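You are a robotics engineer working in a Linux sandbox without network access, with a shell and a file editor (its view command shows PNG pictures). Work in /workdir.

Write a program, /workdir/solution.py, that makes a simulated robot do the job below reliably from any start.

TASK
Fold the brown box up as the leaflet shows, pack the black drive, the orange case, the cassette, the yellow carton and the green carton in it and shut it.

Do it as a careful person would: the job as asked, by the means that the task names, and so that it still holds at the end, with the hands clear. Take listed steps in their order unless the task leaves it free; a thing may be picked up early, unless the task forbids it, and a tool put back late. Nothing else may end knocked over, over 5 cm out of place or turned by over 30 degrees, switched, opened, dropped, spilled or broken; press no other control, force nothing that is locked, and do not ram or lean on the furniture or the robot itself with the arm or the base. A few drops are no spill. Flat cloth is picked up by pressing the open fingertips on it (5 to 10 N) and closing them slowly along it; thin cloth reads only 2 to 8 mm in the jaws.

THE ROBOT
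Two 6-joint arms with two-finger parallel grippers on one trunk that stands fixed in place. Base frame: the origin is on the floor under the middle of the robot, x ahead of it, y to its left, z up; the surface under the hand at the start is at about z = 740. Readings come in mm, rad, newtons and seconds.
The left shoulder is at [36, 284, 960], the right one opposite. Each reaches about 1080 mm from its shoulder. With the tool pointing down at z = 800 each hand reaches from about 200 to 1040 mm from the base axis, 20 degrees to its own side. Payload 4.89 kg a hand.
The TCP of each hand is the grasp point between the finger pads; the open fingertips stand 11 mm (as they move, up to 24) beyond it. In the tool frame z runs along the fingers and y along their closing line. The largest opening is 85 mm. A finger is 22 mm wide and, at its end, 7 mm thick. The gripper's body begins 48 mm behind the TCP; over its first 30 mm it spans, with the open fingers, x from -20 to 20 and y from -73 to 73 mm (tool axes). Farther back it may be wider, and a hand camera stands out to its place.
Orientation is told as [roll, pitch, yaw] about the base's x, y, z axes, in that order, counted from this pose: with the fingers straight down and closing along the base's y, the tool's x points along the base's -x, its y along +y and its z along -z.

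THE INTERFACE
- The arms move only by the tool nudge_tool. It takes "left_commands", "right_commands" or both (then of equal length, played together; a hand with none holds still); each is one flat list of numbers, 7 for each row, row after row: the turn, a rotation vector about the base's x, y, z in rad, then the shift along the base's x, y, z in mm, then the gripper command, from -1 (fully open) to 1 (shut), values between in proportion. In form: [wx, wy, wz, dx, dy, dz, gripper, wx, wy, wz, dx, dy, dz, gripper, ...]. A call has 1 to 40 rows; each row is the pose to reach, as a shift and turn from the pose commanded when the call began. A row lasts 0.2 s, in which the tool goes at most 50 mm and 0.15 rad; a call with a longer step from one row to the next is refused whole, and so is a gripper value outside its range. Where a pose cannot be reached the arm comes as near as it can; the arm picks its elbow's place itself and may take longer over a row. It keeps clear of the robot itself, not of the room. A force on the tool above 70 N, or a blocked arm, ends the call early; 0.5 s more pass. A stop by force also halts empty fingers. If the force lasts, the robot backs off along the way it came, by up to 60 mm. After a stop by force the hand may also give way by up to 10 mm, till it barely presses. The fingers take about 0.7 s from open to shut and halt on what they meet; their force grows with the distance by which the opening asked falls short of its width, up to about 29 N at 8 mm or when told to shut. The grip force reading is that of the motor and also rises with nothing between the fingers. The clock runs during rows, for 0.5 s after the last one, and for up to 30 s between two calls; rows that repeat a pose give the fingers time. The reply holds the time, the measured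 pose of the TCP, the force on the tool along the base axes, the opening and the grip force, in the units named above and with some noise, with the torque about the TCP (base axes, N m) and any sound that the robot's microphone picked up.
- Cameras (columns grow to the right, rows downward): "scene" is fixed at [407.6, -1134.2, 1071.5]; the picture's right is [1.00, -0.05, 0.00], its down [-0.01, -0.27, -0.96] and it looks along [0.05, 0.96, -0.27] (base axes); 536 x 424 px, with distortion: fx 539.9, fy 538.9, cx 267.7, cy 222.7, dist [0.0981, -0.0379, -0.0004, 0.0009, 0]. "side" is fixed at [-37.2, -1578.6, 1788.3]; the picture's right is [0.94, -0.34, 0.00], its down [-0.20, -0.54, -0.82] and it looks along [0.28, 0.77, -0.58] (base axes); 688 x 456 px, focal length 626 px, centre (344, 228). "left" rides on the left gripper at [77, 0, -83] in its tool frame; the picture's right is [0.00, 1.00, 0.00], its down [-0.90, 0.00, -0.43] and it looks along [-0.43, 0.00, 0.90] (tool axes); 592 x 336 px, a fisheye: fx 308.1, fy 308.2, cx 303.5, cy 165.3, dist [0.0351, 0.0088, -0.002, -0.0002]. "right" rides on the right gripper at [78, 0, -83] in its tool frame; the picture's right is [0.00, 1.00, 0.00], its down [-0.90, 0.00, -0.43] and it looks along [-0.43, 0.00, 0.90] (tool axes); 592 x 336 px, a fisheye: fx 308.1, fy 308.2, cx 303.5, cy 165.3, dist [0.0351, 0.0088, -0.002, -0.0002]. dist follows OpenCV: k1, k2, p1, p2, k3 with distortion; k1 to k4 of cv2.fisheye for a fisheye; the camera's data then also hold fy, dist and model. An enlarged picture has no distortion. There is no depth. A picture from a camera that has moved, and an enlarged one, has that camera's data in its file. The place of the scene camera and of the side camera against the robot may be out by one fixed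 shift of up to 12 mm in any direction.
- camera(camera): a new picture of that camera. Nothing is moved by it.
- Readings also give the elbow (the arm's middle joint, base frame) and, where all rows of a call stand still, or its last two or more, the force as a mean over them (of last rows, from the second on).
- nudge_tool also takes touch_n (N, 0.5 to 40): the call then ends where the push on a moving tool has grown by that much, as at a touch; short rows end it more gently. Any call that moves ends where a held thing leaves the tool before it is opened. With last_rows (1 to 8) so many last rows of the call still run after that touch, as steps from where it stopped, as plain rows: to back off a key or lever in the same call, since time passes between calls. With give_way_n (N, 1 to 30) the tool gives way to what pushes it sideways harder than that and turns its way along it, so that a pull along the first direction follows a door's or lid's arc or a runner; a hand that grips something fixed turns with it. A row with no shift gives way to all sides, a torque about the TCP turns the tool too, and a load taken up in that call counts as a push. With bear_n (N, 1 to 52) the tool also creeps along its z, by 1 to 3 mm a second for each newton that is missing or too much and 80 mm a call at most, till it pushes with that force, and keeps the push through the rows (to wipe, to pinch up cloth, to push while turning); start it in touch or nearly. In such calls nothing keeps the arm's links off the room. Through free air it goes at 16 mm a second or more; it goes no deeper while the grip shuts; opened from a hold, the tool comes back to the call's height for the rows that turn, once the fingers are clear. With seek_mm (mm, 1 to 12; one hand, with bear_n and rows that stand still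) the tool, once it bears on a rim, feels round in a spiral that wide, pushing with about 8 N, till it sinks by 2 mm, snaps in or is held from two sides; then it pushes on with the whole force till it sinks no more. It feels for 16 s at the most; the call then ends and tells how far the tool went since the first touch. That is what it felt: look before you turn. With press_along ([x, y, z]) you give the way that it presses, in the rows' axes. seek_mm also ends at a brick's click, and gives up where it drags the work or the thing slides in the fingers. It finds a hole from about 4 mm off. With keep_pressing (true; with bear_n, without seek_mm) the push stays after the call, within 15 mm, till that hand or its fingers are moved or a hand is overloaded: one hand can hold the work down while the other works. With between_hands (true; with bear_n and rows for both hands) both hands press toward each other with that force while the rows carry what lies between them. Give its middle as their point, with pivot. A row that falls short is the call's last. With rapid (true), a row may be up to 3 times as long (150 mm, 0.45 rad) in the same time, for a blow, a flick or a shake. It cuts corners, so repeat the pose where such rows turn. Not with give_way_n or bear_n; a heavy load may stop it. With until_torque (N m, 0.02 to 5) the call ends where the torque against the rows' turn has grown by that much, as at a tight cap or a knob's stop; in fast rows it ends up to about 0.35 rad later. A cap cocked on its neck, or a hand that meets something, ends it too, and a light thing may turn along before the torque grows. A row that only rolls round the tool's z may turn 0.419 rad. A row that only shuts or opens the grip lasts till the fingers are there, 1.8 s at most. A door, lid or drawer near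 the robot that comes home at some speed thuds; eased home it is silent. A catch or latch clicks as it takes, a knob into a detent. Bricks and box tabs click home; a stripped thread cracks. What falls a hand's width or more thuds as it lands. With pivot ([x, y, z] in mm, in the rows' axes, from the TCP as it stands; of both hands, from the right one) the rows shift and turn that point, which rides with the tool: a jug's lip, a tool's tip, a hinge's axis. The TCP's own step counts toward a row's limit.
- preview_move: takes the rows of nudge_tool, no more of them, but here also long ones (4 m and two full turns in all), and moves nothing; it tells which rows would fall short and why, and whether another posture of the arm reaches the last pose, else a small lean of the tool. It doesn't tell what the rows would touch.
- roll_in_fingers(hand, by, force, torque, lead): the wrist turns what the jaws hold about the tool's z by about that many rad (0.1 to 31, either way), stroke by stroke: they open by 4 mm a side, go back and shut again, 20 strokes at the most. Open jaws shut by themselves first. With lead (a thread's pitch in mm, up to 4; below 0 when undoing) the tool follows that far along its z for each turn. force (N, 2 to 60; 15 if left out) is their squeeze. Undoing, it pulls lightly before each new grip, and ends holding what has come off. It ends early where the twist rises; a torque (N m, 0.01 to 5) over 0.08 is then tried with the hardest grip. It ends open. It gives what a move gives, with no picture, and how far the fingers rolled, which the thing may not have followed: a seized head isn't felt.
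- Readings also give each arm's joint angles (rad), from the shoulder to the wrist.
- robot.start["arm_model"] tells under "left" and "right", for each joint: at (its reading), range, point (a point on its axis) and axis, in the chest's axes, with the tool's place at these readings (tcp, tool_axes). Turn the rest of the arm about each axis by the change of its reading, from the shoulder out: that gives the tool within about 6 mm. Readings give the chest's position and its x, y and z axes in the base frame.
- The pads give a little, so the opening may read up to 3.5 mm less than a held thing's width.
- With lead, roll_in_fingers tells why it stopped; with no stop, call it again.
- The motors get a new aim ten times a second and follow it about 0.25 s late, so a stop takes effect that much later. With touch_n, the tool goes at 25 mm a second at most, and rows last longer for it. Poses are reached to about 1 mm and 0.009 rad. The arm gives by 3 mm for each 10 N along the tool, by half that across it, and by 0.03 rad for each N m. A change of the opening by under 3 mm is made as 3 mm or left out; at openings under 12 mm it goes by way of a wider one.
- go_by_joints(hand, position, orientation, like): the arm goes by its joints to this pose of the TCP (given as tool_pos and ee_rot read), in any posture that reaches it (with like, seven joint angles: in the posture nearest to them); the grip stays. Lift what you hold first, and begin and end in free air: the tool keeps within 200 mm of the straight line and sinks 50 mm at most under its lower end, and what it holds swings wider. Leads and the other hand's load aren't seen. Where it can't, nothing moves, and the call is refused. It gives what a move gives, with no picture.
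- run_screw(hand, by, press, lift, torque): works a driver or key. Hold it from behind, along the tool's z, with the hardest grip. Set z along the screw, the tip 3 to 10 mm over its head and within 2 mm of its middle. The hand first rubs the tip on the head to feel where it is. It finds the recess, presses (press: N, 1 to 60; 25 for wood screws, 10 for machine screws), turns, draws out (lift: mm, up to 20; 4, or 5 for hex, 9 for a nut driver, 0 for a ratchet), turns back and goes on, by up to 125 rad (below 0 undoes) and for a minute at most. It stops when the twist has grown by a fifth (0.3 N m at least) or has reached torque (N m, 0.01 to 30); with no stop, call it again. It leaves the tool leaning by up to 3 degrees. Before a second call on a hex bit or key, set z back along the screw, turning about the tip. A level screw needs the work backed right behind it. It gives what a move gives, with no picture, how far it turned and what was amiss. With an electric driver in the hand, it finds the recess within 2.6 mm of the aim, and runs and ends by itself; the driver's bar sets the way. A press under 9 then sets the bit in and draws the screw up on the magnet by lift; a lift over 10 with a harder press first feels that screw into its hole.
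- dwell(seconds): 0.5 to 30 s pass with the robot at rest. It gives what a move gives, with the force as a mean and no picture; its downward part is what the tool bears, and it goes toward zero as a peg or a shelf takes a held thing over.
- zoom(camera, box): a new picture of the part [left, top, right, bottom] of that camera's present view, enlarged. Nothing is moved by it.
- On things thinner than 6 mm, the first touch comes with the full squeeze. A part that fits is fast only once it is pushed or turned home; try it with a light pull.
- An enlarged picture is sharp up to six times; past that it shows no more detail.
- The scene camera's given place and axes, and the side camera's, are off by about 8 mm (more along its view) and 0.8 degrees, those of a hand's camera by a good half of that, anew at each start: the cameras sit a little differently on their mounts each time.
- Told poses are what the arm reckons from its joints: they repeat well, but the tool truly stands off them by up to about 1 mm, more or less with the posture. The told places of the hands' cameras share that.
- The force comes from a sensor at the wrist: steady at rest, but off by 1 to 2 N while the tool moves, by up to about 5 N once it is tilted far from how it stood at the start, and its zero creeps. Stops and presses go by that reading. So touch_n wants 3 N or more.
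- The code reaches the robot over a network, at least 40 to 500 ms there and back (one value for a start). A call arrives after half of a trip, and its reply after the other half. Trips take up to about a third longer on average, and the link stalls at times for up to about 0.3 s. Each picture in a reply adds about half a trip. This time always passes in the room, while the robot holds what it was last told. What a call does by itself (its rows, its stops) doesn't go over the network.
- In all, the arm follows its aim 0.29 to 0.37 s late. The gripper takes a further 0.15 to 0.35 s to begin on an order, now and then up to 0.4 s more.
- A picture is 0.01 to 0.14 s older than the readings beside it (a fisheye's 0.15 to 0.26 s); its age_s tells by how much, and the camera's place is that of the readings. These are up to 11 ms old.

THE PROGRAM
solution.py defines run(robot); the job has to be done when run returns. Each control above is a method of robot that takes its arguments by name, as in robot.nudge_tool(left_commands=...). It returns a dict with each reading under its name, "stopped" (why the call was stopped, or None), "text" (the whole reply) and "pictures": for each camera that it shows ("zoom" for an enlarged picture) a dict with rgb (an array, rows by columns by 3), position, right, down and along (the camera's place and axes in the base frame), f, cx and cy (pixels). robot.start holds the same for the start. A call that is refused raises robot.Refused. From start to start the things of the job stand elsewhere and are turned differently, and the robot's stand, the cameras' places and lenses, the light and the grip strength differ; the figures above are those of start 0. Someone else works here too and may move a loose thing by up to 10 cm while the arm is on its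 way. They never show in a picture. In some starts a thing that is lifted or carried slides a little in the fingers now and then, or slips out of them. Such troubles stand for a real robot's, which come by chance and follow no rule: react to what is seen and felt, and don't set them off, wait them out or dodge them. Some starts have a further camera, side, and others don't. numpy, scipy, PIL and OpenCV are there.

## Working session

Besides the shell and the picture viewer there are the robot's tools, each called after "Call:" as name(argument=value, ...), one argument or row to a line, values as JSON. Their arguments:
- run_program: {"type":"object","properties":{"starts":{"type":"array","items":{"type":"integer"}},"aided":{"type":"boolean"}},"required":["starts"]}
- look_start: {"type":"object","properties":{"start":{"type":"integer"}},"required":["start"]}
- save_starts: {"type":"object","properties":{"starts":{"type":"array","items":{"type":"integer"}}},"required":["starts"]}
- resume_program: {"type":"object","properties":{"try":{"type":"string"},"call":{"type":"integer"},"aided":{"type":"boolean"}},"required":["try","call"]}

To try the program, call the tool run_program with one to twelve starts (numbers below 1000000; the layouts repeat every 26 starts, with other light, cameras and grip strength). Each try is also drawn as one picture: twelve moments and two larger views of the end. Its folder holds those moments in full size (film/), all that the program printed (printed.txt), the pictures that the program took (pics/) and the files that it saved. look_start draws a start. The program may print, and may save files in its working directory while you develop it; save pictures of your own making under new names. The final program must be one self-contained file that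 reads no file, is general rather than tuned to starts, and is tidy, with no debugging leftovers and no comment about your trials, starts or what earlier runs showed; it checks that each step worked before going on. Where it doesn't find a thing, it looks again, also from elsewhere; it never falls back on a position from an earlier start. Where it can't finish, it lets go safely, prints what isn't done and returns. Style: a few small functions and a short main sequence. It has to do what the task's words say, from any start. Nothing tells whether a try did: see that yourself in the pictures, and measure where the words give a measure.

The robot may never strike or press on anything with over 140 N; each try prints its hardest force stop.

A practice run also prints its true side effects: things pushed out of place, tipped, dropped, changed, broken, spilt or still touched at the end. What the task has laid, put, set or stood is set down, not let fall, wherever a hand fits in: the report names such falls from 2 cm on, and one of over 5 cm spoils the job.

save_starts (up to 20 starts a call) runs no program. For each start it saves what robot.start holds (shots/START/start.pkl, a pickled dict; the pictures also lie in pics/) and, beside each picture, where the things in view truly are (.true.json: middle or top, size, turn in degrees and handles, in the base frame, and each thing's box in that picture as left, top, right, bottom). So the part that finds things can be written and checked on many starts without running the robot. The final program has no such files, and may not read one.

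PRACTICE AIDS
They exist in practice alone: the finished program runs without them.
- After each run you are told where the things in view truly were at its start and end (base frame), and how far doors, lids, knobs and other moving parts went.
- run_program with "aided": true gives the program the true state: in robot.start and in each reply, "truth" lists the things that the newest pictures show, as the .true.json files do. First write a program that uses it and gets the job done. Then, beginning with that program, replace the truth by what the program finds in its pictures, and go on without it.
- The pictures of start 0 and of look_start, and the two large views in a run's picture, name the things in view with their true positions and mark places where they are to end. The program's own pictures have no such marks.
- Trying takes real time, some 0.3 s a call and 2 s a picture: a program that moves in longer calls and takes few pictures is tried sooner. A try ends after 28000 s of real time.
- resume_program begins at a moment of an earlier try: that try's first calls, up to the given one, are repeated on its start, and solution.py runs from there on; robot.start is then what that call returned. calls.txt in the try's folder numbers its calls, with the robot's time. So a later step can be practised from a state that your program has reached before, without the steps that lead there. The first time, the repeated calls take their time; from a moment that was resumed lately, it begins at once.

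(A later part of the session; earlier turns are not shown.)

```bash
cd /workdir; python3 -c "
import pickle, json, numpy as np, cv2
for s in range(26):
    d=pickle.load(open(f'shots/{s}/start.pkl','rb'))
    print(s, list(d['pictures']), d['left_tool_pos'], d['right_tool_pos'], d['chest position'] if 'chest position' in d else '', d['pictures']['scene']['position'])
    seen={}
    for c in ['scene','side','left','right']:
        try: t=json.load(open(f'shots/{s}/pics/000_{c}.true.json'))
        except Exception as e: continue
        things = t if isinstance(t,list) else t.get('things',t)
        for th in things:
            seen[th['name']]=th
    for n,th in seen.items():
        if 'audio' in n: continue
        print('   ',{k:v for k,v in th.items() if k not in ('box','box_in_picture')})
" | head -150
```

```text
0 ['scene', 'right', 'left', 'side'] [678.2, 177.3, 976.5] [714.8, -374.0, 991.6] [-0.0, -0.0, 960.0] [  407.6 -1134.2  1071.5]
    {'name': 'brown box', 'centre': [410.0, -282.0, 741.0], 'size': [193.0, 173.0, 3.0], 'yaw': 157.0, 'tilt': 0, 'foot_top_z': [740.0, 743.0]}
    {'name': 'black drive', 'centre': [498.0, 90.0, 752.0], 'size': [46.0, 78.0, 17.0], 'yaw': -87.0, 'tilt': 0, 'foot_top_z': [744.0, 761.0]}
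    {'name': 'brown box inside', 'top': [409.0, -284.0, 743.0], 'size': [166.0, 136.0], 'yaw': 157.0}
    {'name': 'orange case', 'centre': [510.0, 8.0, 752.0], 'size': [40.0, 54.0, 17.0], 'yaw': -95.0, 'tilt': 0, 'foot_top_z': [744.0, 761.0]}
    {'name': 'cassette', 'centre': [360.0, 12.0, 752.0], 'size': [50.0, 72.0, 17.0], 'yaw': -88.0, 'tilt': 0, 'foot_top_z': [744.0, 761.0]}
    {'name': 'yellow carton', 'centre': [360.0, 95.0, 757.0], 'size': [27.0, 68.0, 27.0], 'yaw': -94.0, 'tilt': 0, 'foot_top_z': [744.0, 771.0]}
    {'name': 'green carton', 'centre': [436.0, 30.0, 757.0], 'size': [27.0, 68.0, 27.0], 'yaw': 2.0, 'tilt': 0, 'foot_top_z': [744.0, 771.0]}
    {'name': 'box leaflet', 'centre': [735.0, -479.0, 873.0], 'size': [420.0, 193.0, 265.0], 'yaw': -84.0, 'tilt': 0, 'foot_top_z': [740.0, 1005.0]}
1 ['scene', 'right', 'left', 'side'] [673.9, 386.7, 985.4] [606.1, -256.2, 1001.6] [0.0, 0.1, 960.1] [ 331.8  827.9 1291.7]
    {'name': 'brown box', 'centre': [431.0, -177.0, 741.0], 'size': [193.0, 173.0, 3.0], 'yaw': 172.0, 'tilt': 0, 'foot_top_z': [740.0, 743.0]}
    {'name': 'black drive', 'centre': [468.0, 167.0, 752.0], 'size': [46.0, 78.0, 17.0], 'yaw': -89.0, 'tilt': 0, 'foot_top_z': [744.0, 761.0]}
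    {'name': 'brown box inside', 'top': [431.0, -179.0, 743.0], 'size': [166.0, 136.0], 'yaw': 172.0}
    {'name': 'orange case', 'centre': [477.0, 84.0, 752.0], 'size': [40.0, 54.0, 17.0], 'yaw': -97.0, 'tilt': 0, 'foot_top_z': [744.0, 761.0]}
    {'name': 'cassette', 'centre': [327.0, 95.0, 752.0], 'size': [50.0, 72.0, 17.0], 'yaw': -90.0, 'tilt': 0, 'foot_top_z': [744.0, 761.0]}
    {'name': 'yellow carton', 'centre': [331.0, 177.0, 757.0], 'size': [27.0, 68.0, 27.0], 'yaw': -96.0, 'tilt': 0, 'foot_top_z': [744.0, 771.0]}
    {'name': 'green carton', 'centre': [404.0, 109.0, 757.0], 'size': [27.0, 68.0, 27.0], 'yaw': 0.0, 'tilt': 0, 'foot_top_z': [744.0, 771.0]}
    {'name': 'box leaflet', 'centre': [714.0, -366.0, 873.0], 'size': [420.0, 193.0, 265.0], 'yaw': -107.0, 'tilt': 0, 'foot_top_z': [740.0, 1005.0]}
2 ['scene', 'right', 'left', 'side'] [672.4, 375.4, 1064.0] [553.5, -88.8, 1017.8] [0.0, 0.0, 960.0] [  31.8 -959.5 1097. ]
    {'name': 'brown box', 'centre': [421.0, -126.0, 741.0], 'size': [193.0, 173.0, 3.0], 'yaw': 160.0, 'tilt': 0, 'foot_top_z': [740.0, 743.0]}
    {'name': 'black drive', 'centre': [448.0, 240.0, 752.0], 'size': [46.0, 78.0, 17.0], 'yaw': -87.0, 'tilt': 0, 'foot_top_z': [744.0, 761.0]}
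    {'name': 'brown box inside', 'top': [421.0, -128.0, 743.0], 'size': [166.0, 136.0], 'yaw': 160.0}
    {'name': 'orange case', 'centre': [460.0, 158.0, 752.0], 'size': [40.0, 54.0, 17.0], 'yaw': -95.0, 'tilt': 0, 'foot_top_z': [744.0, 761.0]}
    {'name': 'cassette', 'centre': [310.0, 162.0, 752.0], 'size': [50.0, 72.0, 17.0], 'yaw': -88.0, 'tilt': 0, 'foot_top_z': [744.0, 761.0]}
    {'name': 'yellow carton', 'centre': [310.0, 245.0, 757.0], 'size': [27.0, 68.0, 27.0], 'yaw': -94.0, 'tilt': 0, 'foot_top_z': [744.0, 771.0]}
    {'name': 'green carton', 'centre': [386.0, 180.0, 757.0], 'size': [27.0, 68.0, 27.0], 'yaw': 2.0, 'tilt': 0, 'foot_top_z': [744.0, 771.0]}
    {'name': 'brown box left front ear', 'centre': [575.0, -63.0, 741.0], 'handles': [[573.0, -38.0, 741.0]], 'moves': 'turns', 'axis': [0.94, -0.35, 0.0], 'pivot': [565.0, -91.0, 741.0], 'now': -0.0, 'shut_open': [90.0, 0.0]}
    {'name': 'brown box left side', 'centre': [536.0, -169.0, 741.0], 'moves': 'turns', 'axis': [-0.35, -0.94, 0.0], 'pivot': [512.0, -160.0, 741.0], 'now': 0.0, 'shut_open': [90.0, 0.0]}
    {'name': 'brown box front wall', 'centre': [460.0, -21.0, 741.0], 'moves': 'turns', 'axis': [0.94, -0.35, 0.0], 'pivot': [451.0, -45.0, 741.0], 'now': -0.0, 'shut_open': [90.0, 0.0]}
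    {'name': 'brown box wall top', 'centre': [471.0, 6.0, 741.0], 'moves': 'turns', 'axis': [0.94, -0.35, 0.0], 'pivot': [469.0, 3.0, 741.0], 'now': -0.0, 'shut_open': [90.0, 0.0]}
    {'name': 'brown box inner wall', 'centre': [480.0, 33.0, 741.0], 'handles': [[486.0, 49.0, 741.0]], 'moves': 'turns', 'axis': [0.94, -0.35, 0.0], 'pivot': [472.0, 9.0, 741.0], 'now': -0.0, 'shut_open': [90.0, 0.0]}
3 ['scene', 'right', 'left', 'side'] [551.6, 306.6, 1047.1] [543.2, -137.0, 1059.7] [0.0, -0.1, 959.9] [  83.5  711.  1168.3]
    {'name': 'brown box', 'centre': [439.0, -144.0, 741.0], 'size': [193.0, 173.0, 3.0], 'yaw': -177.0, 'tilt': 0, 'foot_top_z': [740.0, 743.0]}
    {'name': 'black drive', 'centre': [448.0, 240.0, 752.0], 'size': [46.0, 78.0, 17.0], 'yaw': -87.0, 'tilt': 0, 'foot_top_z': [744.0, 761.0]}
    {'name': 'brown box inside', 'top': [439.0, -146.0, 743.0], 'size': [166.0, 136.0], 'yaw': -177.0}
    {'name': 'orange case', 'centre': [460.0, 158.0, 752.0], 'size': [40.0, 54.0, 17.0], 'yaw': -95.0, 'tilt': 0, 'foot_top_z': [744.0, 761.0]}
    {'name': 'cassette', 'centre': [310.0, 162.0, 752.0], 'size': [50.0, 72.0, 17.0], 'yaw': -88.0, 'tilt': 0, 'foot_top_z': [744.0, 761.0]}
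    {'name': 'yellow carton', 'centre': [310.0, 245.0, 757.0], 'size': [27.0, 68.0, 27.0], 'yaw': -94.0, 'tilt': 0, 'foot_top_z': [744.0, 771.0]}
    {'name': 'green carton', 'centre': [386.0, 180.0, 757.0], 'size': [27.0, 68.0, 27.0], 'yaw': 2.0, 'tilt': 0, 'foot_top_z': [744.0, 771.0]}
    {'name': 'brown box left side', 'centre': [561.0, -138.0, 741.0], 'moves': 'turns', 'axis': [0.05, -1.0, 0.0], 'pivot': [535.0, -139.0, 741.0], 'now': 0.0, 'shut_open': [90.0, 0.0]}
4 ['scene', 'right', 'left', 'side'] [502.6, 453.3, 1029.3] [559.7, -40.3, 1053.9] [-0.0, 0.1, 960.0] [  318.7 -1050.1  1067.3]
    {'name': 'brown box', 'centre': [349.0, -161.0, 741.0], 'size': [193.0, 173.0, 3.0], 'yaw': -170.0, 'tilt': 0, 'foot_top_z': [740.0, 743.0]}
    {'name': 'black drive', 'centre': [366.0, 150.0, 752.0], 'size': [46.0, 78.0, 17.0], 'yaw': 174.0, 'tilt': 0, 'foot_top_z': [744.0, 761.0]}
    {'name': 'brown box inside', 'top': [349.0, -162.0, 743.0], 'size': [166.0, 136.0], 'yaw': -170.0}
    {'name': 'orange case', 'centre': [283.0, 152.0, 752.0], 'size': [40.0, 54.0, 17.0], 'yaw': 166.0, 'tilt': 0, 'foot_top_z': [744.0, 761.0]}
    {'name': 'cassette', 'centre': [311.0, 299.0, 752.0], 'size': [50.0, 72.0, 17.0], 'yaw': 173.0, 'tilt': 0, 'foot_top_z': [744.0, 761.0]}
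    {'name': 'yellow carton', 'centre': [393.0, 286.0, 757.0], 'size': [27.0, 68.0, 27.0], 'yaw': 167.0, 'tilt': 0, 'foot_top_z': [744.0, 771.0]}
    {'name': 'green carton', 'centre': [317.0, 221.0, 757.0], 'size': [27.0, 68.0, 27.0], 'yaw': -97.0, 'tilt': 0, 'foot_top_z': [744.0, 771.0]}
    {'name': 'brown box left front ear', 'centre': [451.0, -29.0, 741.0], 'handles': [[437.0, -9.0, 741.0]], 'moves': 'turns', 'axis': [0.99, 0.17, 0.0], 'pivot': [456.0, -58.0, 741.0], 'now': -0.0, 'shut_open': [90.0, 0.0]}
    {'name': 'brown box left side', 'centre': [469.0, -140.0, 741.0], 'moves': 'turns', 'axis': [0.17, -0.99, 0.0], 'pivot': [444.0, -145.0, 741.0], 'now': 0.0, 'shut_open': [90.0, 0.0]}
5 ['scene', 'right', 'left', 'side'] [541.3, 146.1, 1054.0] [648.5, -366.3, 978.7] [-0.1, 0.1, 960.0] [  15.2 -910.2 1223.4]
    {'name': 'brown box', 'centre': [468.0, -206.0, 741.0], 'size': [193.0, 173.0, 3.0], 'yaw': 179.0, 'tilt': 0, 'foot_top_z': [740.0, 743.0]}
    {'name': 'black drive', 'centre': [315.0, 40.0, 752.0], 'size': [46.0, 78.0, 17.0], 'yaw': 94.0, 'tilt': 0, 'foot_top_z': [744.0, 761.0]}
    {'name': 'brown box inside', 'top': [468.0, -208.0, 743.0], 'size': [166.0, 136.0], 'yaw': 179.0}
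    {'name': 'orange case', 'centre': [301.0, 122.0, 752.0], 'size': [40.0, 54.0, 17.0], 'yaw': 86.0, 'tilt': 0, 'foot_top_z': [744.0, 761.0]}
    {'name': 'cassette', 'centre': [451.0, 122.0, 752.0], 'size': [50.0, 72.0, 17.0], 'yaw': 93.0, 'tilt': 0, 'foot_top_z': [744.0, 761.0]}
    {'name': 'yellow carton', 'centre': [454.0, 39.0, 757.0], 'size': [27.0, 68.0, 27.0], 'yaw': 87.0, 'tilt': 0, 'foot_top_z': [744.0, 771.0]}
    {'name': 'green carton', 'centre': [376.0, 102.0, 757.0], 'size': [27.0, 68.0, 27.0], 'yaw': -177.0, 'tilt': 0, 'foot_top_z': [744.0, 771.0]}
    {'name': 'box leaflet', 'centre': [730.0, -435.0, 873.0], 'size': [420.0, 193.0, 265.0], 'yaw': -105.0, 'tilt': 0, 'foot_top_z': [740.0, 1005.0]}
    {'name': 'brown box left back ear', 'centre': [589.0, -319.0, 741.0], 'handles': [[579.0, -341.0, 741.0]], 'moves': 'turns', 'axis': [-1.0, 0.01, 0.0], 'pivot': [590.0, -291.0, 741.0], 'now': 0.0, 'shut_open': [90.0, 0.0]}
    {'name': 'brown box left lid wing', 'centre': [578.0, -430.0, 741.0], 'handles': [[593.0, -442.0, 741.0]], 'moves': 'turns', 'axis': [-0.01, -1.0, 0.0], 'pivot': [558.0, -426.0, 741.0], 'now': 0.0, 'shut_open': [90.0, 0.0]}
    {'name': 'brown box left side', 'centre': [590.0, -207.0, 741.0], 'moves': 'turns', 'axis': [-0.01, -1.0, 0.0], 'pivot': [565.0, -207.0, 741.0], 'now': 0.0, 'shut_open': [90.0, 0.0]}
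    {'name': 'brown box back wall', 'centre': [467.0, -318.0, 741.0], 'moves': 'turns', 'axis': [-1.0, 0.01, 0.0], 'pivot': [467.0, -293.0, 741.0], 'now': -0.0, 'shut_open': [90.0, 0.0]}
    {'name': 'brown box lid', 'centre': [466.0, -425.0, 741.0], 'moves': 'turns', 'axis': [-1.0, 0.01, 0.0], 'pivot': [467.0, -344.0, 741.0], 'now': 0.0, 'shut_open': [90.0, 0.0]}
    {'name': 'brown box lid flap', 'centre': [465.0, -528.0, 741.0], 'handles': [[465.0, -542.0, 741.0]], 'moves': 'turns', 'axis': [-1.0, 0.01, 0.0], 'pivot': [465.0, -507.0, 741.0], 'now': 0.0, 'shut_open': [90.0, 0.0]}
6 ['scene', 'right', 'left', 'side'] [599.1, 241.3, 1080.0] [681.5, -394.0, 1004.4] [-0.2, -0.1, 959.9] [ 183.1  649.6 1110.5]
    {'name': 'brown box', 'centre': [517.0, -314.0, 741.0], 'size': [193.0, 173.0, 3.0], 'yaw': 146.0, 'tilt': 0, 'foot_top_z': [740.0, 743.0]}
    {'name': 'black drive', 'centre': [379.0, 166.0, 752.0], 'size': [46.0, 78.0, 17.0], 'yaw': 15.0, 'tilt': 0, 'foot_top_z': [744.0, 761.0]}
    {'name': 'brown box inside', 'top': [516.0, -316.0, 743.0], 'size': [166.0, 136.0], 'yaw': 146.0}
    {'name': 'orange case', 'centre': [457.0, 195.0, 752.0], 'size': [40.0, 54.0, 17.0], 'yaw': 7.0, 'tilt': 0, 'foot_top_z': [744.0, 761.0]}
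    {'name': 'cassette', 'centre': [484.0, 47.0, 752.0], 'size': [50.0, 72.0, 17.0], 'yaw': 14.0, 'tilt': 0, 'foot_top_z': [744.0, 761.0]}
    {'name': 'yellow carton', 'centre': [402.0, 30.0, 757.0], 'size': [27.0, 68.0, 27.0], 'yaw': 8.0, 'tilt': 0, 'foot_top_z': [744.0, 771.0]}
    {'name': 'green carton', 'centre': [450.0, 118.0, 757.0], 'size': [27.0, 68.0, 27.0], 'yaw': 104.0, 'tilt': 0, 'foot_top_z': [744.0, 771.0]}
    {'name': 'box leaflet', 'centre': [825.0, -438.0, 873.0], 'size': [420.0, 193.0, 265.0], 'yaw': -109.0, 'tilt': 0, 'foot_top_z': [740.0, 1005.0]}
    {'name': 'brown box left side', 'centre': [619.0, -382.0, 741.0], 'moves': 'turns', 'axis': [-0.55, -0.83, 0.0], 'pivot': [598.0, -367.0, 741.0], 'now': 0.0, 'shut_open': [90.0, 0.0]}
    {'name': 'brown box left front ear', 'centre': [681.0, -288.0, 741.0], 'handles': [[685.0, -263.0, 741.0]], 'moves': 'turns', 'axis': [0.83, -0.55, 0.0], 'pivot': [666.0, -313.0, 741.0], 'now': -0.0, 'shut_open': [90.0, 0.0]}
    {'name': 'brown box left back ear', 'centre': [557.0, -475.0, 741.0], 'handles': [[537.0, -487.0, 741.0]], 'moves': 'turns', 'axis': [-0.83, 0.55, 0.0], 'pivot': [574.0, -451.0, 741.0], 'now': 0.0, 'shut_open': [90.0, 0.0]}
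    {'name': 'brown box front wall', 'centre': [579.0, -221.0, 741.0], 'moves': 'turns', 'axis': [0.83, -0.55, 0.0], 'pivot': [565.0, -242.0, 741.0], 'now': -0.0, 'shut_open': [90.0, 0.0]}
    {'name': 'brown box wall top', 'centre': [595.0, -196.0, 741.0], 'moves': 'turns', 'axis': [0.83, -0.55, 0.0], 'pivot': [593.0, -199.0, 741.0], 'now': -0.0, 'shut_open': [90.0, 0.0]}
7 ['scene', 'right', 'left', 'side'] [487.5, 346.3, 1014.1] [641.1, -96.5, 1000.6] [-0.0, -0.1, 960.0] [ 325.5 -973.8 1208.1]
    {'name': 'brown box', 'centre': [567.0, -146.0, 741.0], 'size': [193.0, 173.0, 3.0], 'yaw': 175.0, 'tilt': 0, 'foot_top_z': [740.0, 743.0]}
    {'name': 'black drive', 'centre': [492.0, 161.0, 752.0], 'size': [46.0, 78.0, 17.0], 'yaw': 169.0, 'tilt': 0, 'foot_top_z': [744.0, 761.0]}
    {'name': 'brown box inside', 'top': [567.0, -147.0, 743.0], 'size': [166.0, 136.0], 'yaw': 175.0}
    {'name': 'orange case', 'centre': [409.0, 170.0, 752.0], 'size': [40.0, 54.0, 17.0], 'yaw': 161.0, 'tilt': 0, 'foot_top_z': [744.0, 761.0]}
    {'name': 'cassette', 'centre': [451.0, 314.0, 752.0], 'size': [50.0, 72.0, 17.0], 'yaw': 168.0, 'tilt': 0, 'foot_top_z': [744.0, 761.0]}
    {'name': 'yellow carton', 'centre': [531.0, 294.0, 757.0], 'size': [27.0, 68.0, 27.0], 'yaw': 162.0, 'tilt': 0, 'foot_top_z': [744.0, 771.0]}
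    {'name': 'green carton', 'centre': [449.0, 236.0, 757.0], 'size': [27.0, 68.0, 27.0], 'yaw': -102.0, 'tilt': 0, 'foot_top_z': [744.0, 771.0]}
    {'name': 'brown box left side', 'centre': [689.0, -156.0, 741.0], 'moves': 'turns', 'axis': [-0.09, -1.0, 0.0], 'pivot': [664.0, -154.0, 741.0], 'now': 0.0, 'shut_open': [90.0, 0.0]}
    {'name': 'brown box left front ear', 'centre': [699.0, -44.0, 741.0], 'handles': [[691.0, -21.0, 741.0]], 'moves': 'turns', 'axis': [1.0, -0.09, 0.0], 'pivot': [697.0, -73.0, 741.0], 'now': -0.0, 'shut_open': [90.0, 0.0]}
    {'name': 'brown box front wall', 'centre': [577.0, -34.0, 741.0], 'moves': 'turns', 'axis': [1.0, -0.09, 0.0], 'pivot': [575.0, -59.0, 741.0], 'now': -0.0, 'shut_open': [90.0, 0.0]}
    {'name': 'brown box wall top', 'centre': [580.0, -5.0, 741.0], 'moves': 'turns', 'axis': [1.0, -0.09, 0.0], 'pivot': [579.0, -9.0, 741.0], 'now': -0.0, 'shut_open': [90.0, 0.0]}
    {'name': 'brown box inner wall', 'centre': [582.0, 23.0, 741.0], 'handles': [[584.0, 40.0, 741.0]], 'moves': 'turns', 'axis': [1.0, -0.09, 0.0], 'pivot': [580.0, -2.0, 741.0], 'now': -0.0, 'shut_open': [90.0, 0.0]}
    {'name': 'rushes tray', 'centre': [470.0, 237.0, 745.0], 'size': [180.0, 260.0, 11.0], 'yaw': 166.0, 'tilt': 0, 'foot_top_z': [740.0, 751.0]}
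    {'name': 'brown box left back ear', 'centre': [679.0, -268.0, 741.0], 'handles': [[667.0, -289.0, 741.0]], 'moves': 'turns', 'axis': [-1.0, 0.09, 0.0], 'pivot': [683.0, -239.0, 741.0], 'now': 0.0, 'shut_open': [90.0, 0.0]}
    {'name': 'brown box back wall', 'centre': [558.0, -257.0, 741.0], 'moves': 'turns', 'axis': [-1.0, 0.09, 0.0], 'pivot': [560.0, -232.0, 741.0], 'now': -0.0, 'shut_open': [90.0, 0.0]}
    {'name': 'brown box right side', 'centre': [446.0, -135.0, 741.0], 'moves': 'turns', 'axis': [0.09, 1.0, 0.0], 'pivot': [471.0, -137.0, 741.0], 'now': 0.0, 'shut_open': [90.0, 0.0]}
8 ['scene', 'right', 'left', 'side'] [695.2, 383.9, 1043.3] [553.1, -91.0, 1019.9] [-0.2, 0.1, 959.9] [  423.1 -1008.7  1112.6]
    {'name': 'brown box', 'centre': [605.0, -164.0, 741.0], 'size': [193.0, 173.0, 3.0], 'yaw': -171.0, 'tilt': 0, 'foot_top_z': [740.0, 743.0]}
    {'name': 'black drive', 'centre': [598.0, 232.0, 752.0], 'size': [46.0, 78.0, 17.0], 'yaw': -88.0, 'tilt': 0, 'foot_top_z': [744.0, 761.0]}
    {'name': 'brown box inside', 'top': [605.0, -165.0, 743.0], 'size': [166.0, 136.0], 'yaw': -171.0}
    {'name': 'orange case', 'centre': [609.0, 150.0, 752.0], 'size': [40.0, 54.0, 17.0], 'yaw': -96.0, 'tilt': 0, 'foot_top_z': [744.0, 761.0]}
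    {'name': 'cassette', 'centre': [459.0, 157.0, 752.0], 'size': [50.0, 72.0, 17.0], 'yaw': -89.0, 'tilt': 0, 'foot_top_z': [744.0, 761.0]}
    {'name': 'yellow carton', 'centre': [460.0, 240.0, 757.0], 'size': [27.0, 68.0, 27.0], 'yaw': -95.0, 'tilt': 0, 'foot_top_z': [744.0, 771.0]}
    {'name': 'green carton', 'centre': [535.0, 173.0, 757.0], 'size': [27.0, 68.0, 27.0], 'yaw': 1.0, 'tilt': 0, 'foot_top_z': [744.0, 771.0]}
    {'name': 'brown box front wall', 'centre': [588.0, -53.0, 741.0], 'moves': 'turns', 'axis': [0.99, 0.15, 0.0], 'pivot': [592.0, -78.0, 741.0], 'now': -0.0, 'shut_open': [90.0, 0.0]}
    {'name': 'brown box wall top', 'centre': [584.0, -24.0, 741.0], 'moves': 'turns', 'axis': [0.99, 0.15, 0.0], 'pivot': [584.0, -28.0, 741.0], 'now': -0.0, 'shut_open': [90.0, 0.0]}
    {'name': 'brown box right front ear', 'centre': [467.0, -71.0, 741.0], 'handles': [[468.0, -48.0, 741.0]], 'moves': 'turns', 'axis': [0.99, 0.15, 0.0], 'pivot': [471.0, -100.0, 741.0], 'now': -0.0, 'shut_open': [90.0, 0.0]}
    {'name': 'brown box inner wall', 'centre': [579.0, 4.0, 741.0], 'handles': [[577.0, 21.0, 741.0]], 'moves': 'turns', 'axis': [0.99, 0.15, 0.0], 'pivot': [583.0, -21.0, 741.0], 'now': -0.0, 'shut_open': [90.0, 0.0]}
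    {'name': 'brown box right side', 'centre': [484.0, -182.0, 741.0], 'moves': 'turns', 'axis': [-0.15, 0.99, 0.0], 'pivot': [509.0, -178.0, 741.0], 'now': 0.0, 'shut_open': [90.0, 0.0]}
9 ['scene', 'right', 'left', 'side'] [642.4, 346.4, 985.2] [700.4, -363.6, 1012.4] [-0.1, 0.1, 959.9] [  -9.9 -838.3 1250.4]
    {'name': 'brown box', 'centre': [457.0, -200.0, 741.0], 'size': [193.0, 173.0, 3.0], 'yaw': -160.0, 'tilt': 0, 'foot_top_z': [740.0, 743.0]}
    {'name': 'black drive', 'centre': [602.0, 196.0, 752.0], 'size': [46.0, 78.0, 17.0], 'yaw': -71.0, 'tilt': 0, 'foot_top_z': [744.0, 761.0]}
    {'name': 'brown box inside', 'top': [457.0, -202.0, 743.0], 'size': [166.0, 136.0], 'yaw': -160.0}
    {'name': 'orange case', 'centre': [636.0, 120.0, 752.0], 'size': [40.0, 54.0, 17.0], 'yaw': -79.0, 'tilt': 0, 'foot_top_z': [744.0, 761.0]}
    {'name': 'cassette', 'centre': [491.0, 82.0, 752.0], 'size': [50.0, 72.0, 17.0], 'yaw': -72.0, 'tilt': 0, 'foot_top_z': [744.0, 761.0]}
    {'name': 'yellow carton', 'centre': [468.0, 161.0, 757.0], 'size': [27.0, 68.0, 27.0], 'yaw': -78.0, 'tilt': 0, 'foot_top_z': [744.0, 771.0]}
    {'name': 'green carton', 'centre': [559.0, 120.0, 757.0], 'size': [27.0, 68.0, 27.0], 'yaw': 18.0, 'tilt': 0, 'foot_top_z': [744.0, 771.0]}
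    {'name': 'box leaflet', 'centre': [829.0, -323.0, 873.0], 'size': [420.0, 193.0, 265.0], 'yaw': -96.0, 'tilt': 0, 'foot_top_z': [740.0, 1005.0]}
10 ['scene', 'right', 'left', 'side'] [577.8, 245.6, 974.5] [543.7, -137.4, 1006.6] [-0.0, -0.0, 960.0] [ 123.4  678.7 1048.4]
    {'name': 'brown box', 'centre': [408.0, -195.0, 741.0], 'size': [193.0, 173.0, 3.0], 'yaw': 170.0, 'tilt': 0, 'foot_top_z': [740.0, 743.0]}
    {'name': 'black drive', 'centre': [399.0, 69.0, 752.0], 'size': [46.0, 78.0, 17.0], 'yaw': 101.0, 'tilt': 0, 'foot_top_z': [744.0, 761.0]}
    {'name': 'brown box inside', 'top': [408.0, -197.0, 743.0], 'size': [166.0, 136.0], 'yaw': 170.0}
    {'name': 'orange case', 'centre': [375.0, 148.0, 752.0], 'size': [40.0, 54.0, 17.0], 'yaw': 93.0, 'tilt': 0, 'foot_top_z': [744.0, 761.0]}
    {'name': 'cassette', 'centre': [524.0, 166.0, 752.0], 'size': [50.0, 72.0, 17.0], 'yaw': 100.0, 'tilt': 0, 'foot_top_z': [744.0, 761.0]}
    {'name': 'yellow carton', 'centre': [536.0, 84.0, 757.0], 'size': [27.0, 68.0, 27.0], 'yaw': 94.0, 'tilt': 0, 'foot_top_z': [744.0, 771.0]}
    {'name': 'green carton', 'centre': [451.0, 137.0, 757.0], 'size': [27.0, 68.0, 27.0], 'yaw': -170.0, 'tilt': 0, 'foot_top_z': [744.0, 771.0]}
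11 ['scene', 'right', 'left', 'side'] [501.1, 395.7, 1040.2] [551.3, -100.5, 1049.8] [0.0, 0.1, 960.0] [ -18.6 -767.5 1197.4]
    {'name': 'brown box', 'centre': [533.0, -100.0, 741.0], 'size': [193.0, 173.0, 3.0], 'yaw': 173.0, 'tilt': 0, 'foot_top_z': [740.0, 743.0]}
    {'name': 'black drive', 'centre': [556.0, 277.0, 752.0], 'size': [46.0, 78.0, 17.0], 'yaw': -82.0, 'tilt': 0, 'foot_top_z': [744.0, 761.0]}
    {'name': 'brown box inside', 'top': [533.0, -102.0, 743.0], 'size': [166.0, 136.0], 'yaw': 173.0}
    {'name': 'orange case', 'centre': [576.0, 197.0, 752.0], 'size': [40.0, 54.0, 17.0], 'yaw': -90.0, 'tilt': 0, 'foot_top_z': [744.0, 761.0]}
    {'name': 'cassette', 'centre': [426.0, 187.0, 752.0], 'size': [50.0, 72.0, 17.0], 'yaw': -83.0, 'tilt': 0, 'foot_top_z': [744.0, 761.0]}
    {'name': 'yellow carton', 'centre': [418.0, 269.0, 757.0], 'size': [27.0, 68.0, 27.0], 'yaw': -89.0, 'tilt': 0, 'foot_top_z': [744.0, 771.0]}
    {'name': 'green carton', 'centre': [500.0, 212.0, 757.0], 'size': [27.0, 68.0, 27.0], 'yaw': 7.0, 'tilt': 0, 'foot_top_z': [744.0, 771.0]}
    {'name': 'brown box left side', 'centre': [655.0, -114.0, 741.0], 'moves': 'turns', 'axis': [-0.12, -0.99, 0.0], 'pivot': [629.0, -111.0, 741.0], 'now': 0.0, 'shut_open': [90.0, 0.0]}
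    {'name': 'brown box front wall', 'centre': [546.0, 11.0, 741.0], 'moves': 'turns', 'axis': [0.99, -0.12, 0.0], 'pivot': [543.0, -14.0, 741.0], 'now': -0.0, 'shut_open': [90.0, 0.0]}
    {'name': 'brown box back wall', 'centre': [520.0, -212.0, 741.0], 'moves': 'turns', 'axis': [-0.99, 0.12, 0.0], 'pivot': [523.0, -186.0, 741.0], 'now': -0.0, 'shut_open': [90.0, 0.0]}
    {'name': 'brown box right side', 'centre': [412.0, -86.0, 741.0], 'moves': 'turns', 'axis': [0.12, 0.99, 0.0], 'pivot': [437.0, -89.0, 741.0], 'now': 0.0, 'shut_open': [90.0, 0.0]}
    {'name': 'brown box wall top', 'centre': [550.0, 40.0, 741.0], 'moves': 'turns', 'axis': [0.99, -0.12, 0.0], 'pivot': [549.0, 37.0, 741.0], 'now': -0.0, 'shut_open': [90.0, 0.0]}
    {'name': 'rushes tray', 'centre': [492.0, 231.0, 745.0], 'size': [180.0, 260.0, 11.0], 'yaw': -85.0, 'tilt': 0, 'foot_top_z': [740.0, 751.0]}
12 ['scene', 'right', 'left', 'side'] [600.2, 218.6, 994.0] [567.7, -385.5, 1064.3] [0.0, -0.1, 959.9] [  82.1  659.4 1124.3]
    {'name': 'brown box', 'centre': [439.0, -263.0, 741.0], 'size': [193.0, 173.0, 3.0], 'yaw': 176.0, 'tilt': 0, 'foot_top_z': [740.0, 743.0]}
    {'name': 'black drive', 'centre': [470.0, 127.0, 752.0], 'size': [46.0, 78.0, 17.0], 'yaw': -85.0, 'tilt': 0, 'foot_top_z': [744.0, 761.0]}
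    {'name': 'brown box inside', 'top': [439.0, -265.0, 743.0], 'size': [166.0, 136.0], 'yaw': 176.0}
    {'name': 'orange case', 'centre': [484.0, 45.0, 752.0], 'size': [40.0, 54.0, 17.0], 'yaw': -93.0, 'tilt': 0, 'foot_top_z': [744.0, 761.0]}
    {'name': 'cassette', 'centre': [334.0, 44.0, 752.0], 'size': [50.0, 72.0, 17.0], 'yaw': -86.0, 'tilt': 0, 'foot_top_z': [744.0, 761.0]}
    {'name': 'yellow carton', 'centre': [332.0, 127.0, 757.0], 'size': [27.0, 68.0, 27.0], 'yaw': -92.0, 'tilt': 0, 'foot_top_z': [744.0, 771.0]}
    {'name': 'green carton', 'centre': [410.0, 65.0, 757.0], 'size': [27.0, 68.0, 27.0], 'yaw': 4.0, 'tilt': 0, 'foot_top_z': [744.0, 771.0]}
13 ['scene', 'right', 'left', 'side'] [647.7, 403.3, 1063.1] [594.1, -210.2, 1051.7] [0.1, -0.1, 960.1] [ -49.9 -887.2 1167. ]
    {'name': 'brown box', 'centre': [522.0, -194.0, 741.0], 'size': [193.0, 173.0, 3.0], 'yaw': -178.0, 'tilt': 0, 'foot_top_z': [740.0, 743.0]}Traceback (most recent call last):
  File "<string>", line 15, in <module>
    print('   ',{k:v for k,v in th.items() if k not in ('box','box_in_picture')})
    ~~~~~^^^^^^^^^^^^^^^^^^^^^^^^^^^^^^^^^^^^^^^^^^^^^^^^^^^^^^^^^^^^^^^^^^^^^^^^
BrokenPipeError: [Errno 32] Broken pipe
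```

```bash
cd /workdir; cat > tab.py <<'E'
import pickle, json, numpy as np
def load(s):
    seen={}
    for c in ['scene','side','left','right']:
        try: t=json.load(open(f'shots/{s}/pics/000_{c}.true.json'))
        except Exception as e: continue
        for th in t['things']: seen[th['name']]=th
    return seen
if __name__=='__main__':
  names=set()
  for s in range(26):
    d=pickle.load(open(f'shots/{s}/start.pkl','rb'))
    seen=load(s); names|=set(seen)
    f=lambda n:(f"{seen[n]['centre'][0]:.0f},{seen[n]['centre'][1]:.0f},{seen[n]['yaw']:.0f}" if n in seen else '-')
    print(s,'side' in d['pictures'],'box',f('brown box'),'green',f('green carton'),'leaf',f('box leaflet'),'aud',f('audio lead tray'),'scene',d['pictures']['scene']['position'].round())
  print(sorted(names))
  parts={}
  for s in range(26):
    seen=load(s); b=seen['brown box']; a=np.radians(b['yaw']+180); R=np.array([[np.cos(a),np.sin(a),0],[-np.sin(a),np.cos(a),0],[0,0,1]]); c=np.array(b['centre']); c[2]=740
    for n,t in seen.items():
        if n.startswith('brown box ') and 'pivot' in t:
            parts.setdefault(n,[]).append(np.r_[R@(t['centre']-c),R@(t['pivot']-c),R@t['axis'],R@(t['handles'][0]-c) if 'handles' in t else [0,0,0],t['shut_open']])
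  np.set_printoptions(precision=1,suppress=True,linewidth=200)
  for n,v in parts.items(): print(n[10:].ljust(16),len(v),np.mean(v,0))
E
python3 tab.py
```

```text
0 True box 410,-282,157 green 436,30,2 leaf 735,-479,-84 aud 650,238,-90 scene [  408. -1134.  1072.]
1 True box 431,-177,172 green 404,109,0 leaf 714,-366,-107 aud 600,338,-90 scene [ 332.  828. 1292.]
2 True box 421,-126,160 green 386,180,2 leaf - aud - scene [  32. -960. 1097.]
3 True box 439,-144,-177 green 386,180,2 leaf - aud 600,388,-90 scene [  84.  711. 1168.]
4 True box 349,-161,-170 green 317,221,-97 leaf - aud 600,338,-90 scene [  319. -1050.  1067.]
5 True box 468,-206,179 green 376,102,-177 leaf 730,-435,-105 aud - scene [  15. -910. 1223.]
6 True box 517,-314,146 green 450,118,104 leaf 825,-438,-109 aud - scene [ 183.  650. 1110.]
7 True box 567,-146,175 green 449,236,-102 leaf - aud - scene [ 326. -974. 1208.]
8 True box 605,-164,-171 green 535,173,1 leaf - aud 750,388,-90 scene [  423. -1009.  1113.]
9 True box 457,-200,-160 green 559,120,18 leaf 829,-323,-96 aud 700,388,-90 scene [ -10. -838. 1250.]
10 True box 408,-195,170 green 451,137,-170 leaf - aud 600,338,-90 scene [ 123.  679. 1048.]
11 True box 533,-100,173 green 500,212,7 leaf - aud - scene [ -19. -768. 1197.]
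12 True box 439,-263,176 green 410,65,4 leaf - aud 600,288,-90 scene [  82.  659. 1124.]
13 True box 522,-194,-178 green 477,119,0 leaf - aud 700,338,-90 scene [ -50. -887. 1167.]
14 True box 461,-249,174 green 394,151,74 leaf - aud 650,288,-90 scene [  116. -1383.  1125.]
15 True box 428,-268,-172 green 424,90,177 leaf 753,-428,-91 aud 600,288,-90 scene [   49. -1015.  1070.]
16 True box 411,-184,-168 green 342,206,80 leaf - aud 600,338,-90 scene [ 114. 1214. 1264.]
17 True box 441,-282,-161 green 367,69,-90 leaf 767,-479,-91 aud 650,238,-90 scene [  113. -1406.  1351.]
18 True box 513,-125,158 green 436,180,2 leaf - aud 650,388,-90 scene [  90.  805. 1089.]
19 True box 391,-257,172 green 389,68,0 leaf 664,-414,-100 aud 600,288,-90 scene [  48. -999. 1179.]
20 True box 459,-237,179 green 386,61,7 leaf 739,-419,-95 aud - scene [  189. -1071.  1052.]
21 True box 539,-125,161 green 484,220,-1 leaf - aud - scene [  29. -845. 1174.]
22 True box 419,-161,164 green 325,194,-86 leaf - aud 600,288,-90 scene [ 1.000e+00 -9.390e+02  1.226e+03]
23 True box 406,-204,-174 green 384,122,1 leaf - aud 600,338,-90 scene [  36. -980. 1115.]
24 True box 403,-224,155 green 289,200,-73 leaf 747,-372,-90 aud 600,338,-90 scene [  244. -1067.  1066.]
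25 True box 588,-209,-162 green 546,120,6 leaf - aud 750,338,-90 scene [ -44. -854. 1209.]
['audio lead tray', 'black drive', 'blue audio lead', 'blue audio plug', 'box leaflet', 'brown box', 'brown box back wall', 'brown box front wall', 'brown box inner wall', 'brown box inside', 'brown box left back ear', 'brown box left front ear', 'brown box left lid wing', 'brown box left side', 'brown box lid', 'brown box lid flap', 'brown box right front ear', 'brown box right side', 'brown box wall top', 'cassette', 'green audio lead', 'green audio plug', 'green carton', 'orange case', 'red audio lead', 'red audio plug', 'rushes tray', 'yellow audio lead', 'yellow audio plug', 'yellow carton']
left front ear   7 [122.8 112.2   1.  123.4  82.9   1.    1.   -0.    0.  112.5 134.9   1.   90.    0. ]
left side        12 [122.4  -0.1   1.   96.7  -0.    1.   -0.   -1.    0.    0.    0.    0.   90.    0. ]
front wall       8 [  0.3 112.1   1.    0.4  86.6   1.    1.   -0.    0.    0.    0.    0.   90.    0. ]
wall top         7 [  0.7 141.2   1.    0.3 137.6   1.    1.   -0.    0.    0.    0.    0.   90.    0. ]
inner wall       5 [  0.8 169.6   1.    1.  144.3   1.    1.   -0.    0.    1.2 186.7   1.   90.    0. ]
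left back ear    6 [ 122.1 -111.6    1.   122.9  -82.9    1.    -1.     0.     0.   112.  -133.6    1.    90.     0. ]
left lid wing    3 [ 112.1 -222.4    1.    92.1 -219.1    1.    -0.    -1.     0.   127.2 -234.4    1.    90.     0. ]
back wall        8 [   0.  -112.1    1.     0.   -86.8    1.    -1.     0.     0.     0.     0.     0.    90.     0. ]
lid              3 [   0.3 -219.2    1.     0.1 -137.9    1.    -1.     0.     0.     0.     0.     0.    90.     0. ]
lid flap         1 [   2.6 -322.     1.     2.3 -301.     1.    -1.    -0.     0.     2.9 -336.     1.    90.     0. ]
right side       4 [-121.8    0.3    1.   -96.5    0.2    1.     0.     1.     0.     0.     0.     0.    90.     0. ]
right front ear  2 [-121.5  113.     1.  -122.1   84.     1.     1.    -0.     0.  -116.8  135.7    1.    90.     0. ]
```

```bash
cd /workdir; cat > solution.py <<'E'
import numpy as np
from scipy.spatial.transform import Rotation as Rot
def run(robot):
    s=robot.start
    print([ (t['name']) for t in s.get('truth',[])] if isinstance(s.get('truth'),list) else s.get('truth'))
    def go(h,p,o):
        r=robot.go_by_joints(hand=h,position=p,orientation=o)
        print(r['text']); return r
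    go('right',[450,-380,1100],[0,0,0])
    go('right',[420,-450,930],[0,-0.75,0.1])
    r=robot.camera(camera='right'); print(r['text'], r.keys())
    for b in ([150,30,320,170],[280,30,450,170],[150,140,320,280],[280,140,450,280]):
        r=robot.zoom(camera='right',box=b)
    print(r['text'], {k:v for k,v in r['pictures']['zoom'].items() if k!='rgb'}, r['pictures']['zoom']['rgb'].shape)
    go('right',[400,-300,1100],[0,0.44,0])
    r=robot.camera(camera='right')
    r=robot.nudge_tool(right_commands=[0,0,0,0,0,-10,1]*5)
    print(r['text'], r['pictures'].keys())
E
```

```text
(no output)
```

Call:
run_program(
  starts=[0],
  aided=true,
)

```text
start 0: the program ran to its end; ended at 12 s after 10 calls; force stops 0; side effects: none; picture: runs/003_start0/film.png
truly, at the start (base frame, mm): brown box middle [410.0, -282.0, 741.0], turned 157.0 degrees; black drive middle [498.0, 90.0, 752.0], turned -87.0 degrees; brown box inside top [409.0, -284.0, 743.0], turned 157.0 degrees; orange case middle [510.0, 8.0, 752.0], turned -95.0 degrees; cassette middle [360.0, 12.0, 752.0], turned -88.0 degrees; yellow carton middle [360.0, 95.0, 757.0], turned -94.0 degrees; green carton middle [436.0, 30.0, 757.0], turned 2.0 degrees; box leaflet middle [735.0, -479.0, 873.0], turned -84.0 degrees; green audio plug middle [691.0, 160.0, 751.0], turned 90.0 degrees; red audio plug middle [691.0, 204.0, 751.0], turned 90.0 degrees; green audio plug middle [741.0, 184.0, 751.0], turned 90.0 degrees; blue audio plug middle [691.0, 248.0, 751.0], turned 90.0 degrees; red audio plug middle [741.0, 228.0, 751.0], turned 90.0 degrees; green audio lead middle [611.0, 174.0, 746.0]; audio lead tray middle [650.0, 238.0, 745.0], turned -90.0 degrees; red audio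 lead middle [611.0, 218.0, 746.0]
truly, at the end (base frame, mm): brown box middle [410.0, -282.0, 741.0], turned 157.0 degrees; black drive middle [498.0, 90.0, 752.0], turned -87.0 degrees; brown box inside top [409.0, -284.0, 743.0], turned 157.0 degrees; orange case middle [510.0, 8.0, 752.0], turned -95.0 degrees; cassette middle [360.0, 12.0, 752.0], turned -88.0 degrees; yellow carton middle [360.0, 95.0, 757.0], turned -94.0 degrees; green carton middle [436.0, 30.0, 757.0], turned 2.0 degrees; green audio plug middle [691.0, 160.0, 751.0], turned 90.0 degrees; red audio plug middle [691.0, 204.0, 751.0], turned 90.0 degrees; green audio plug middle [741.0, 184.0, 751.0], turned 90.0 degrees; blue audio plug middle [691.0, 248.0, 751.0], turned 90.0 degrees; red audio plug middle [741.0, 228.0, 751.0], turned 90.0 degrees; green audio lead middle [611.0, 174.0, 746.0]; audio lead tray middle [650.0, 238.0, 745.0], turned -90.0 degrees; red audio lead middle [611.0, 218.0, 746.0]; blue audio plug middle [741.0, 272.0, 751.0], turned 90.0 degrees
truly, parts that move: brown box left back ear turns from 90 (shut) to 0 (open) degrees: 0 at the start, 0 to 0 on the way, 0 at the end; brown box left lid wing turns from 90 (shut) to 0 (open) degrees: 0 at the start, 0 to 0 on the way, 0 at the end; brown box back wall turns from 90 (shut) to 0 (open) degrees: -0 at the start, -0 to -0 on the way, -0 at the end; brown box lid turns from 90 (shut) to 0 (open) degrees: -0 at the start, -0 to -0 on the way, -0 at the end
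ce: [0.2, 0.1, 0.3]
left_moment: [-0.03, 0.04, 0.03]
left_finger_gap: 85.1
left_grip_force: 0.0
left_joint angles: [0.171, 0.436, 0.0, 1.464, 1.901, 1.571, 0.171]
left_elbow: [236.1, 383.2, 1345.1]
right_tool_pos: [419.9, -449.8, 930.3]
right_ee_rot: [0.007, -0.752, 0.096]
right_contact_force: [1.7, 0.4, 1.6]
right_moment: [-0.02, 0.32, 0.01]
right_finger_gap: 85.1
right_grip_force: 0.1
right_joint angles: [-0.965, -0.18, 0.0, 2.377, -0.522, -0.929, 2.218]
right_elbow: [22.9, -354.0, 1378.1]
chest position: [-0.0, 0.1, 960.0]
chest axes: [[1.0, 0.0, 0.0], [0.0, 1.0, -0.0001], [0.0, 0.0001, 1.0]]
taken dict_keys(['stopped', 'text', 'taken', 'truth', 'pictures'])
3.13 times; it has an f, cx and cy of its own {'position': array([ 306.7, -461.1,  937. ]), 'right': array([-0.0993,  0.995 ,  0.0033]), 'down': array([0.365 , 0.0334, 0.9304]), 'along': array([ 0.9257,  0.0936, -0.3664]), 'f': 965.1, 'cx': 76.6, 'cy': 136.7, 'age_s': 0.203} (592, 592, 3)
t: 10.2
left_tool_pos: [678.2, 177.3, 976.5]
left_ee_rot: [0.0, 0.0, 0.0]
left_contact_force: [-0.6, -0.3, 0.0]
left_moment: [0.05, -0.08, 0.02]
left_finger_gap: 85.1
left_grip_force: 0.0
left_joint angles: [0.171, 0.436, 0.0, 1.464, 1.901, 1.571, 0.171]
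left_elbow: [236.1, 383.2, 1345.1]
right_tool_pos: [400.2, -299.8, 1099.5]
right_ee_rot: [0.002, 0.445, 0.004]
right_contact_force: [-1.9, 0.5, -1.2]
right_moment: [-0.08, -0.19, -0.01]
right_finger_gap: 85.1
right_grip_force: 0.0
right_joint angles: [-0.031, -0.098, 0.0, 1.724, 1.182, 1.585, -0.03]
right_elbow: [18.9, -412.0, 1382.9]
chest position: [-0.0, -0.0, 960.0]
chest axes: [[1.0, 0.0, 0.0], [0.0, 1.0, 0.0], [0.0, 0.0, 1.0]]
t: 12.1
left_tool_pos: [678.3, 177.3, 976.4]
left_ee_rot: [0.0, 0.0, 0.0]
left_contact_force: [0.1, 0.1, 0.3]
left_mean force: [-0.03, -0.04, 0.38]
left_moment: [-0.01, 0.03, 0.02]
left_finger_gap: 85.1
left_grip_force: 0.0
left_joint angles: [0.171, 0.436, 0.0, 1.464, 1.901, 1.571, 0.171]
left_elbow: [236.1, 383.2, 1345.1]
right_tool_pos: [400.1, -299.5, 1089.9]
right_ee_rot: [0.0, 0.442, 0.002]
right_contact_force: [-1.3, 0.2, -1.0]
right_mean force: [-1.32, 0.17, -1.04]
right_moment: [-0.04, -0.14, -0.01]
right_finger_gap: 0.0
right_grip_force: 23.4
right_joint angles: [-0.03, -0.098, 0.0, 1.749, 1.21, 1.585, -0.03]
right_elbow: [18.9, -412.0, 1382.9]
right joints allow a turn about the tool's z of: [2.967, -2.967]
chest position: [0.1, -0.0, 960.0]
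chest axes: [[1.0, 0.0, -0.0001], [0.0, 1.0, 0.0], [0.0001, 0.0, 1.0]] dict_keys([])
```

```bash
cd /workdir; ls -R runs/003_start0; cat runs/003_start0/calls.txt | cut -c1-200; head -c 1500 runs/003_start0/printed.txt
```

```text
runs/003_start0:
calls.txt
film
film.png
pics
printed.txt
solution.py

runs/003_start0/film:
00_0s.png
01_0s.png
02_5s.png
03_5s.png
04_5s.png
05_5s.png
06_12s.png
07_12s.png
08_12s.png
09_12s.png
10_12s.png
11_12s.png

runs/003_start0/pics:
000_left.json
000_left.png
000_right.json
000_right.png
000_scene.json
000_scene.png
000_side.json
000_side.png
004_right.json
004_right.png
005_zoom.json
005_zoom.png
006_zoom.json
006_zoom.png
007_zoom.json
007_zoom.png
008_zoom.json
008_zoom.png
010_right.json
010_right.png
1 1.7 s go_by_joints
2 5.4 s go_by_joints
3 5.5 s camera
4 5.7 s zoom
5 6.0 s zoom
6 6.2 s zoom
7 6.4 s zoom
8 10.2 s go_by_joints
9 10.3 s camera
10 12.1 s nudge_tool
['brown box', 'black drive', 'brown box inside', 'orange case', 'cassette', 'yellow carton', 'green carton', 'box leaflet', 'green audio plug', 'red audio plug', 'green audio plug', 'blue audio plug', 'red audio plug', 'green audio lead', 'audio lead tray', 'red audio lead']
t: 1.7
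left_tool_pos: [678.0, 176.8, 976.4]
left_ee_rot: [0.0, 0.0, 0.0]
left_contact_force: [-0.2, 0.2, 0.2]
left_moment: [-0.02, -0.04, 0.02]
left_finger_gap: 85.1
left_grip_force: 0.1
left_joint angles: [0.171, 0.436, 0.0, 1.464, 1.901, 1.571, 0.171]
left_elbow: [236.1, 381.9, 1345.1]
right_tool_pos: [449.6, -380.4, 1100.2]
right_ee_rot: [0.0, -0.005, -0.002]
right_contact_force: [-0.1, -0.2, 0.3]
right_moment: [0.05, -0.03, 0.01]
right_finger_gap: 85.1
right_grip_force: 0.2
right_joint angles: [-0.248, -0.297, 0.0, 1.93, 1.637, 1.569, -0.248]
right_elbow: [-59.0, -383.0, 1366.0]
chest position: [-0.1, -0.0, 960.0]
chest axes: [[1.0, -0.0002, 0.0], [0.0002, 1.0, 0.0], [0.0, 0.0, 1.0]]
t: 5.4
left_tool_pos: [678.2, 177.3, 976.5]
left_ee_rot: [0.0, 0.0, 0.0]
left_contact_force: [0.2, 0.1, 0.3]
left_moment: [-0.03, 0.04, 0.03]
left_finger_gap: 85.1
left_grip_force: 0.0
left_joint angles: [0.171, 0.436, 0.0, 1.464, 1.901, 1.571, 0.171]
left_elbow: [236.1, 383.2, 1345.1]
right_tool_pos: [419.9, -449.8, 930.3]
right_ee_rot: [0.007, -0.752, 0.096]
right_contact_force: [1.7, 0.4, 1.6]
right_moment: [-0.02, 0.32, 0.01]
right_finger_gap: 85.1
right_grip_force: 0.1
right_joint angles: [-0.965, -0.18, 0.0, 2.377, 
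```

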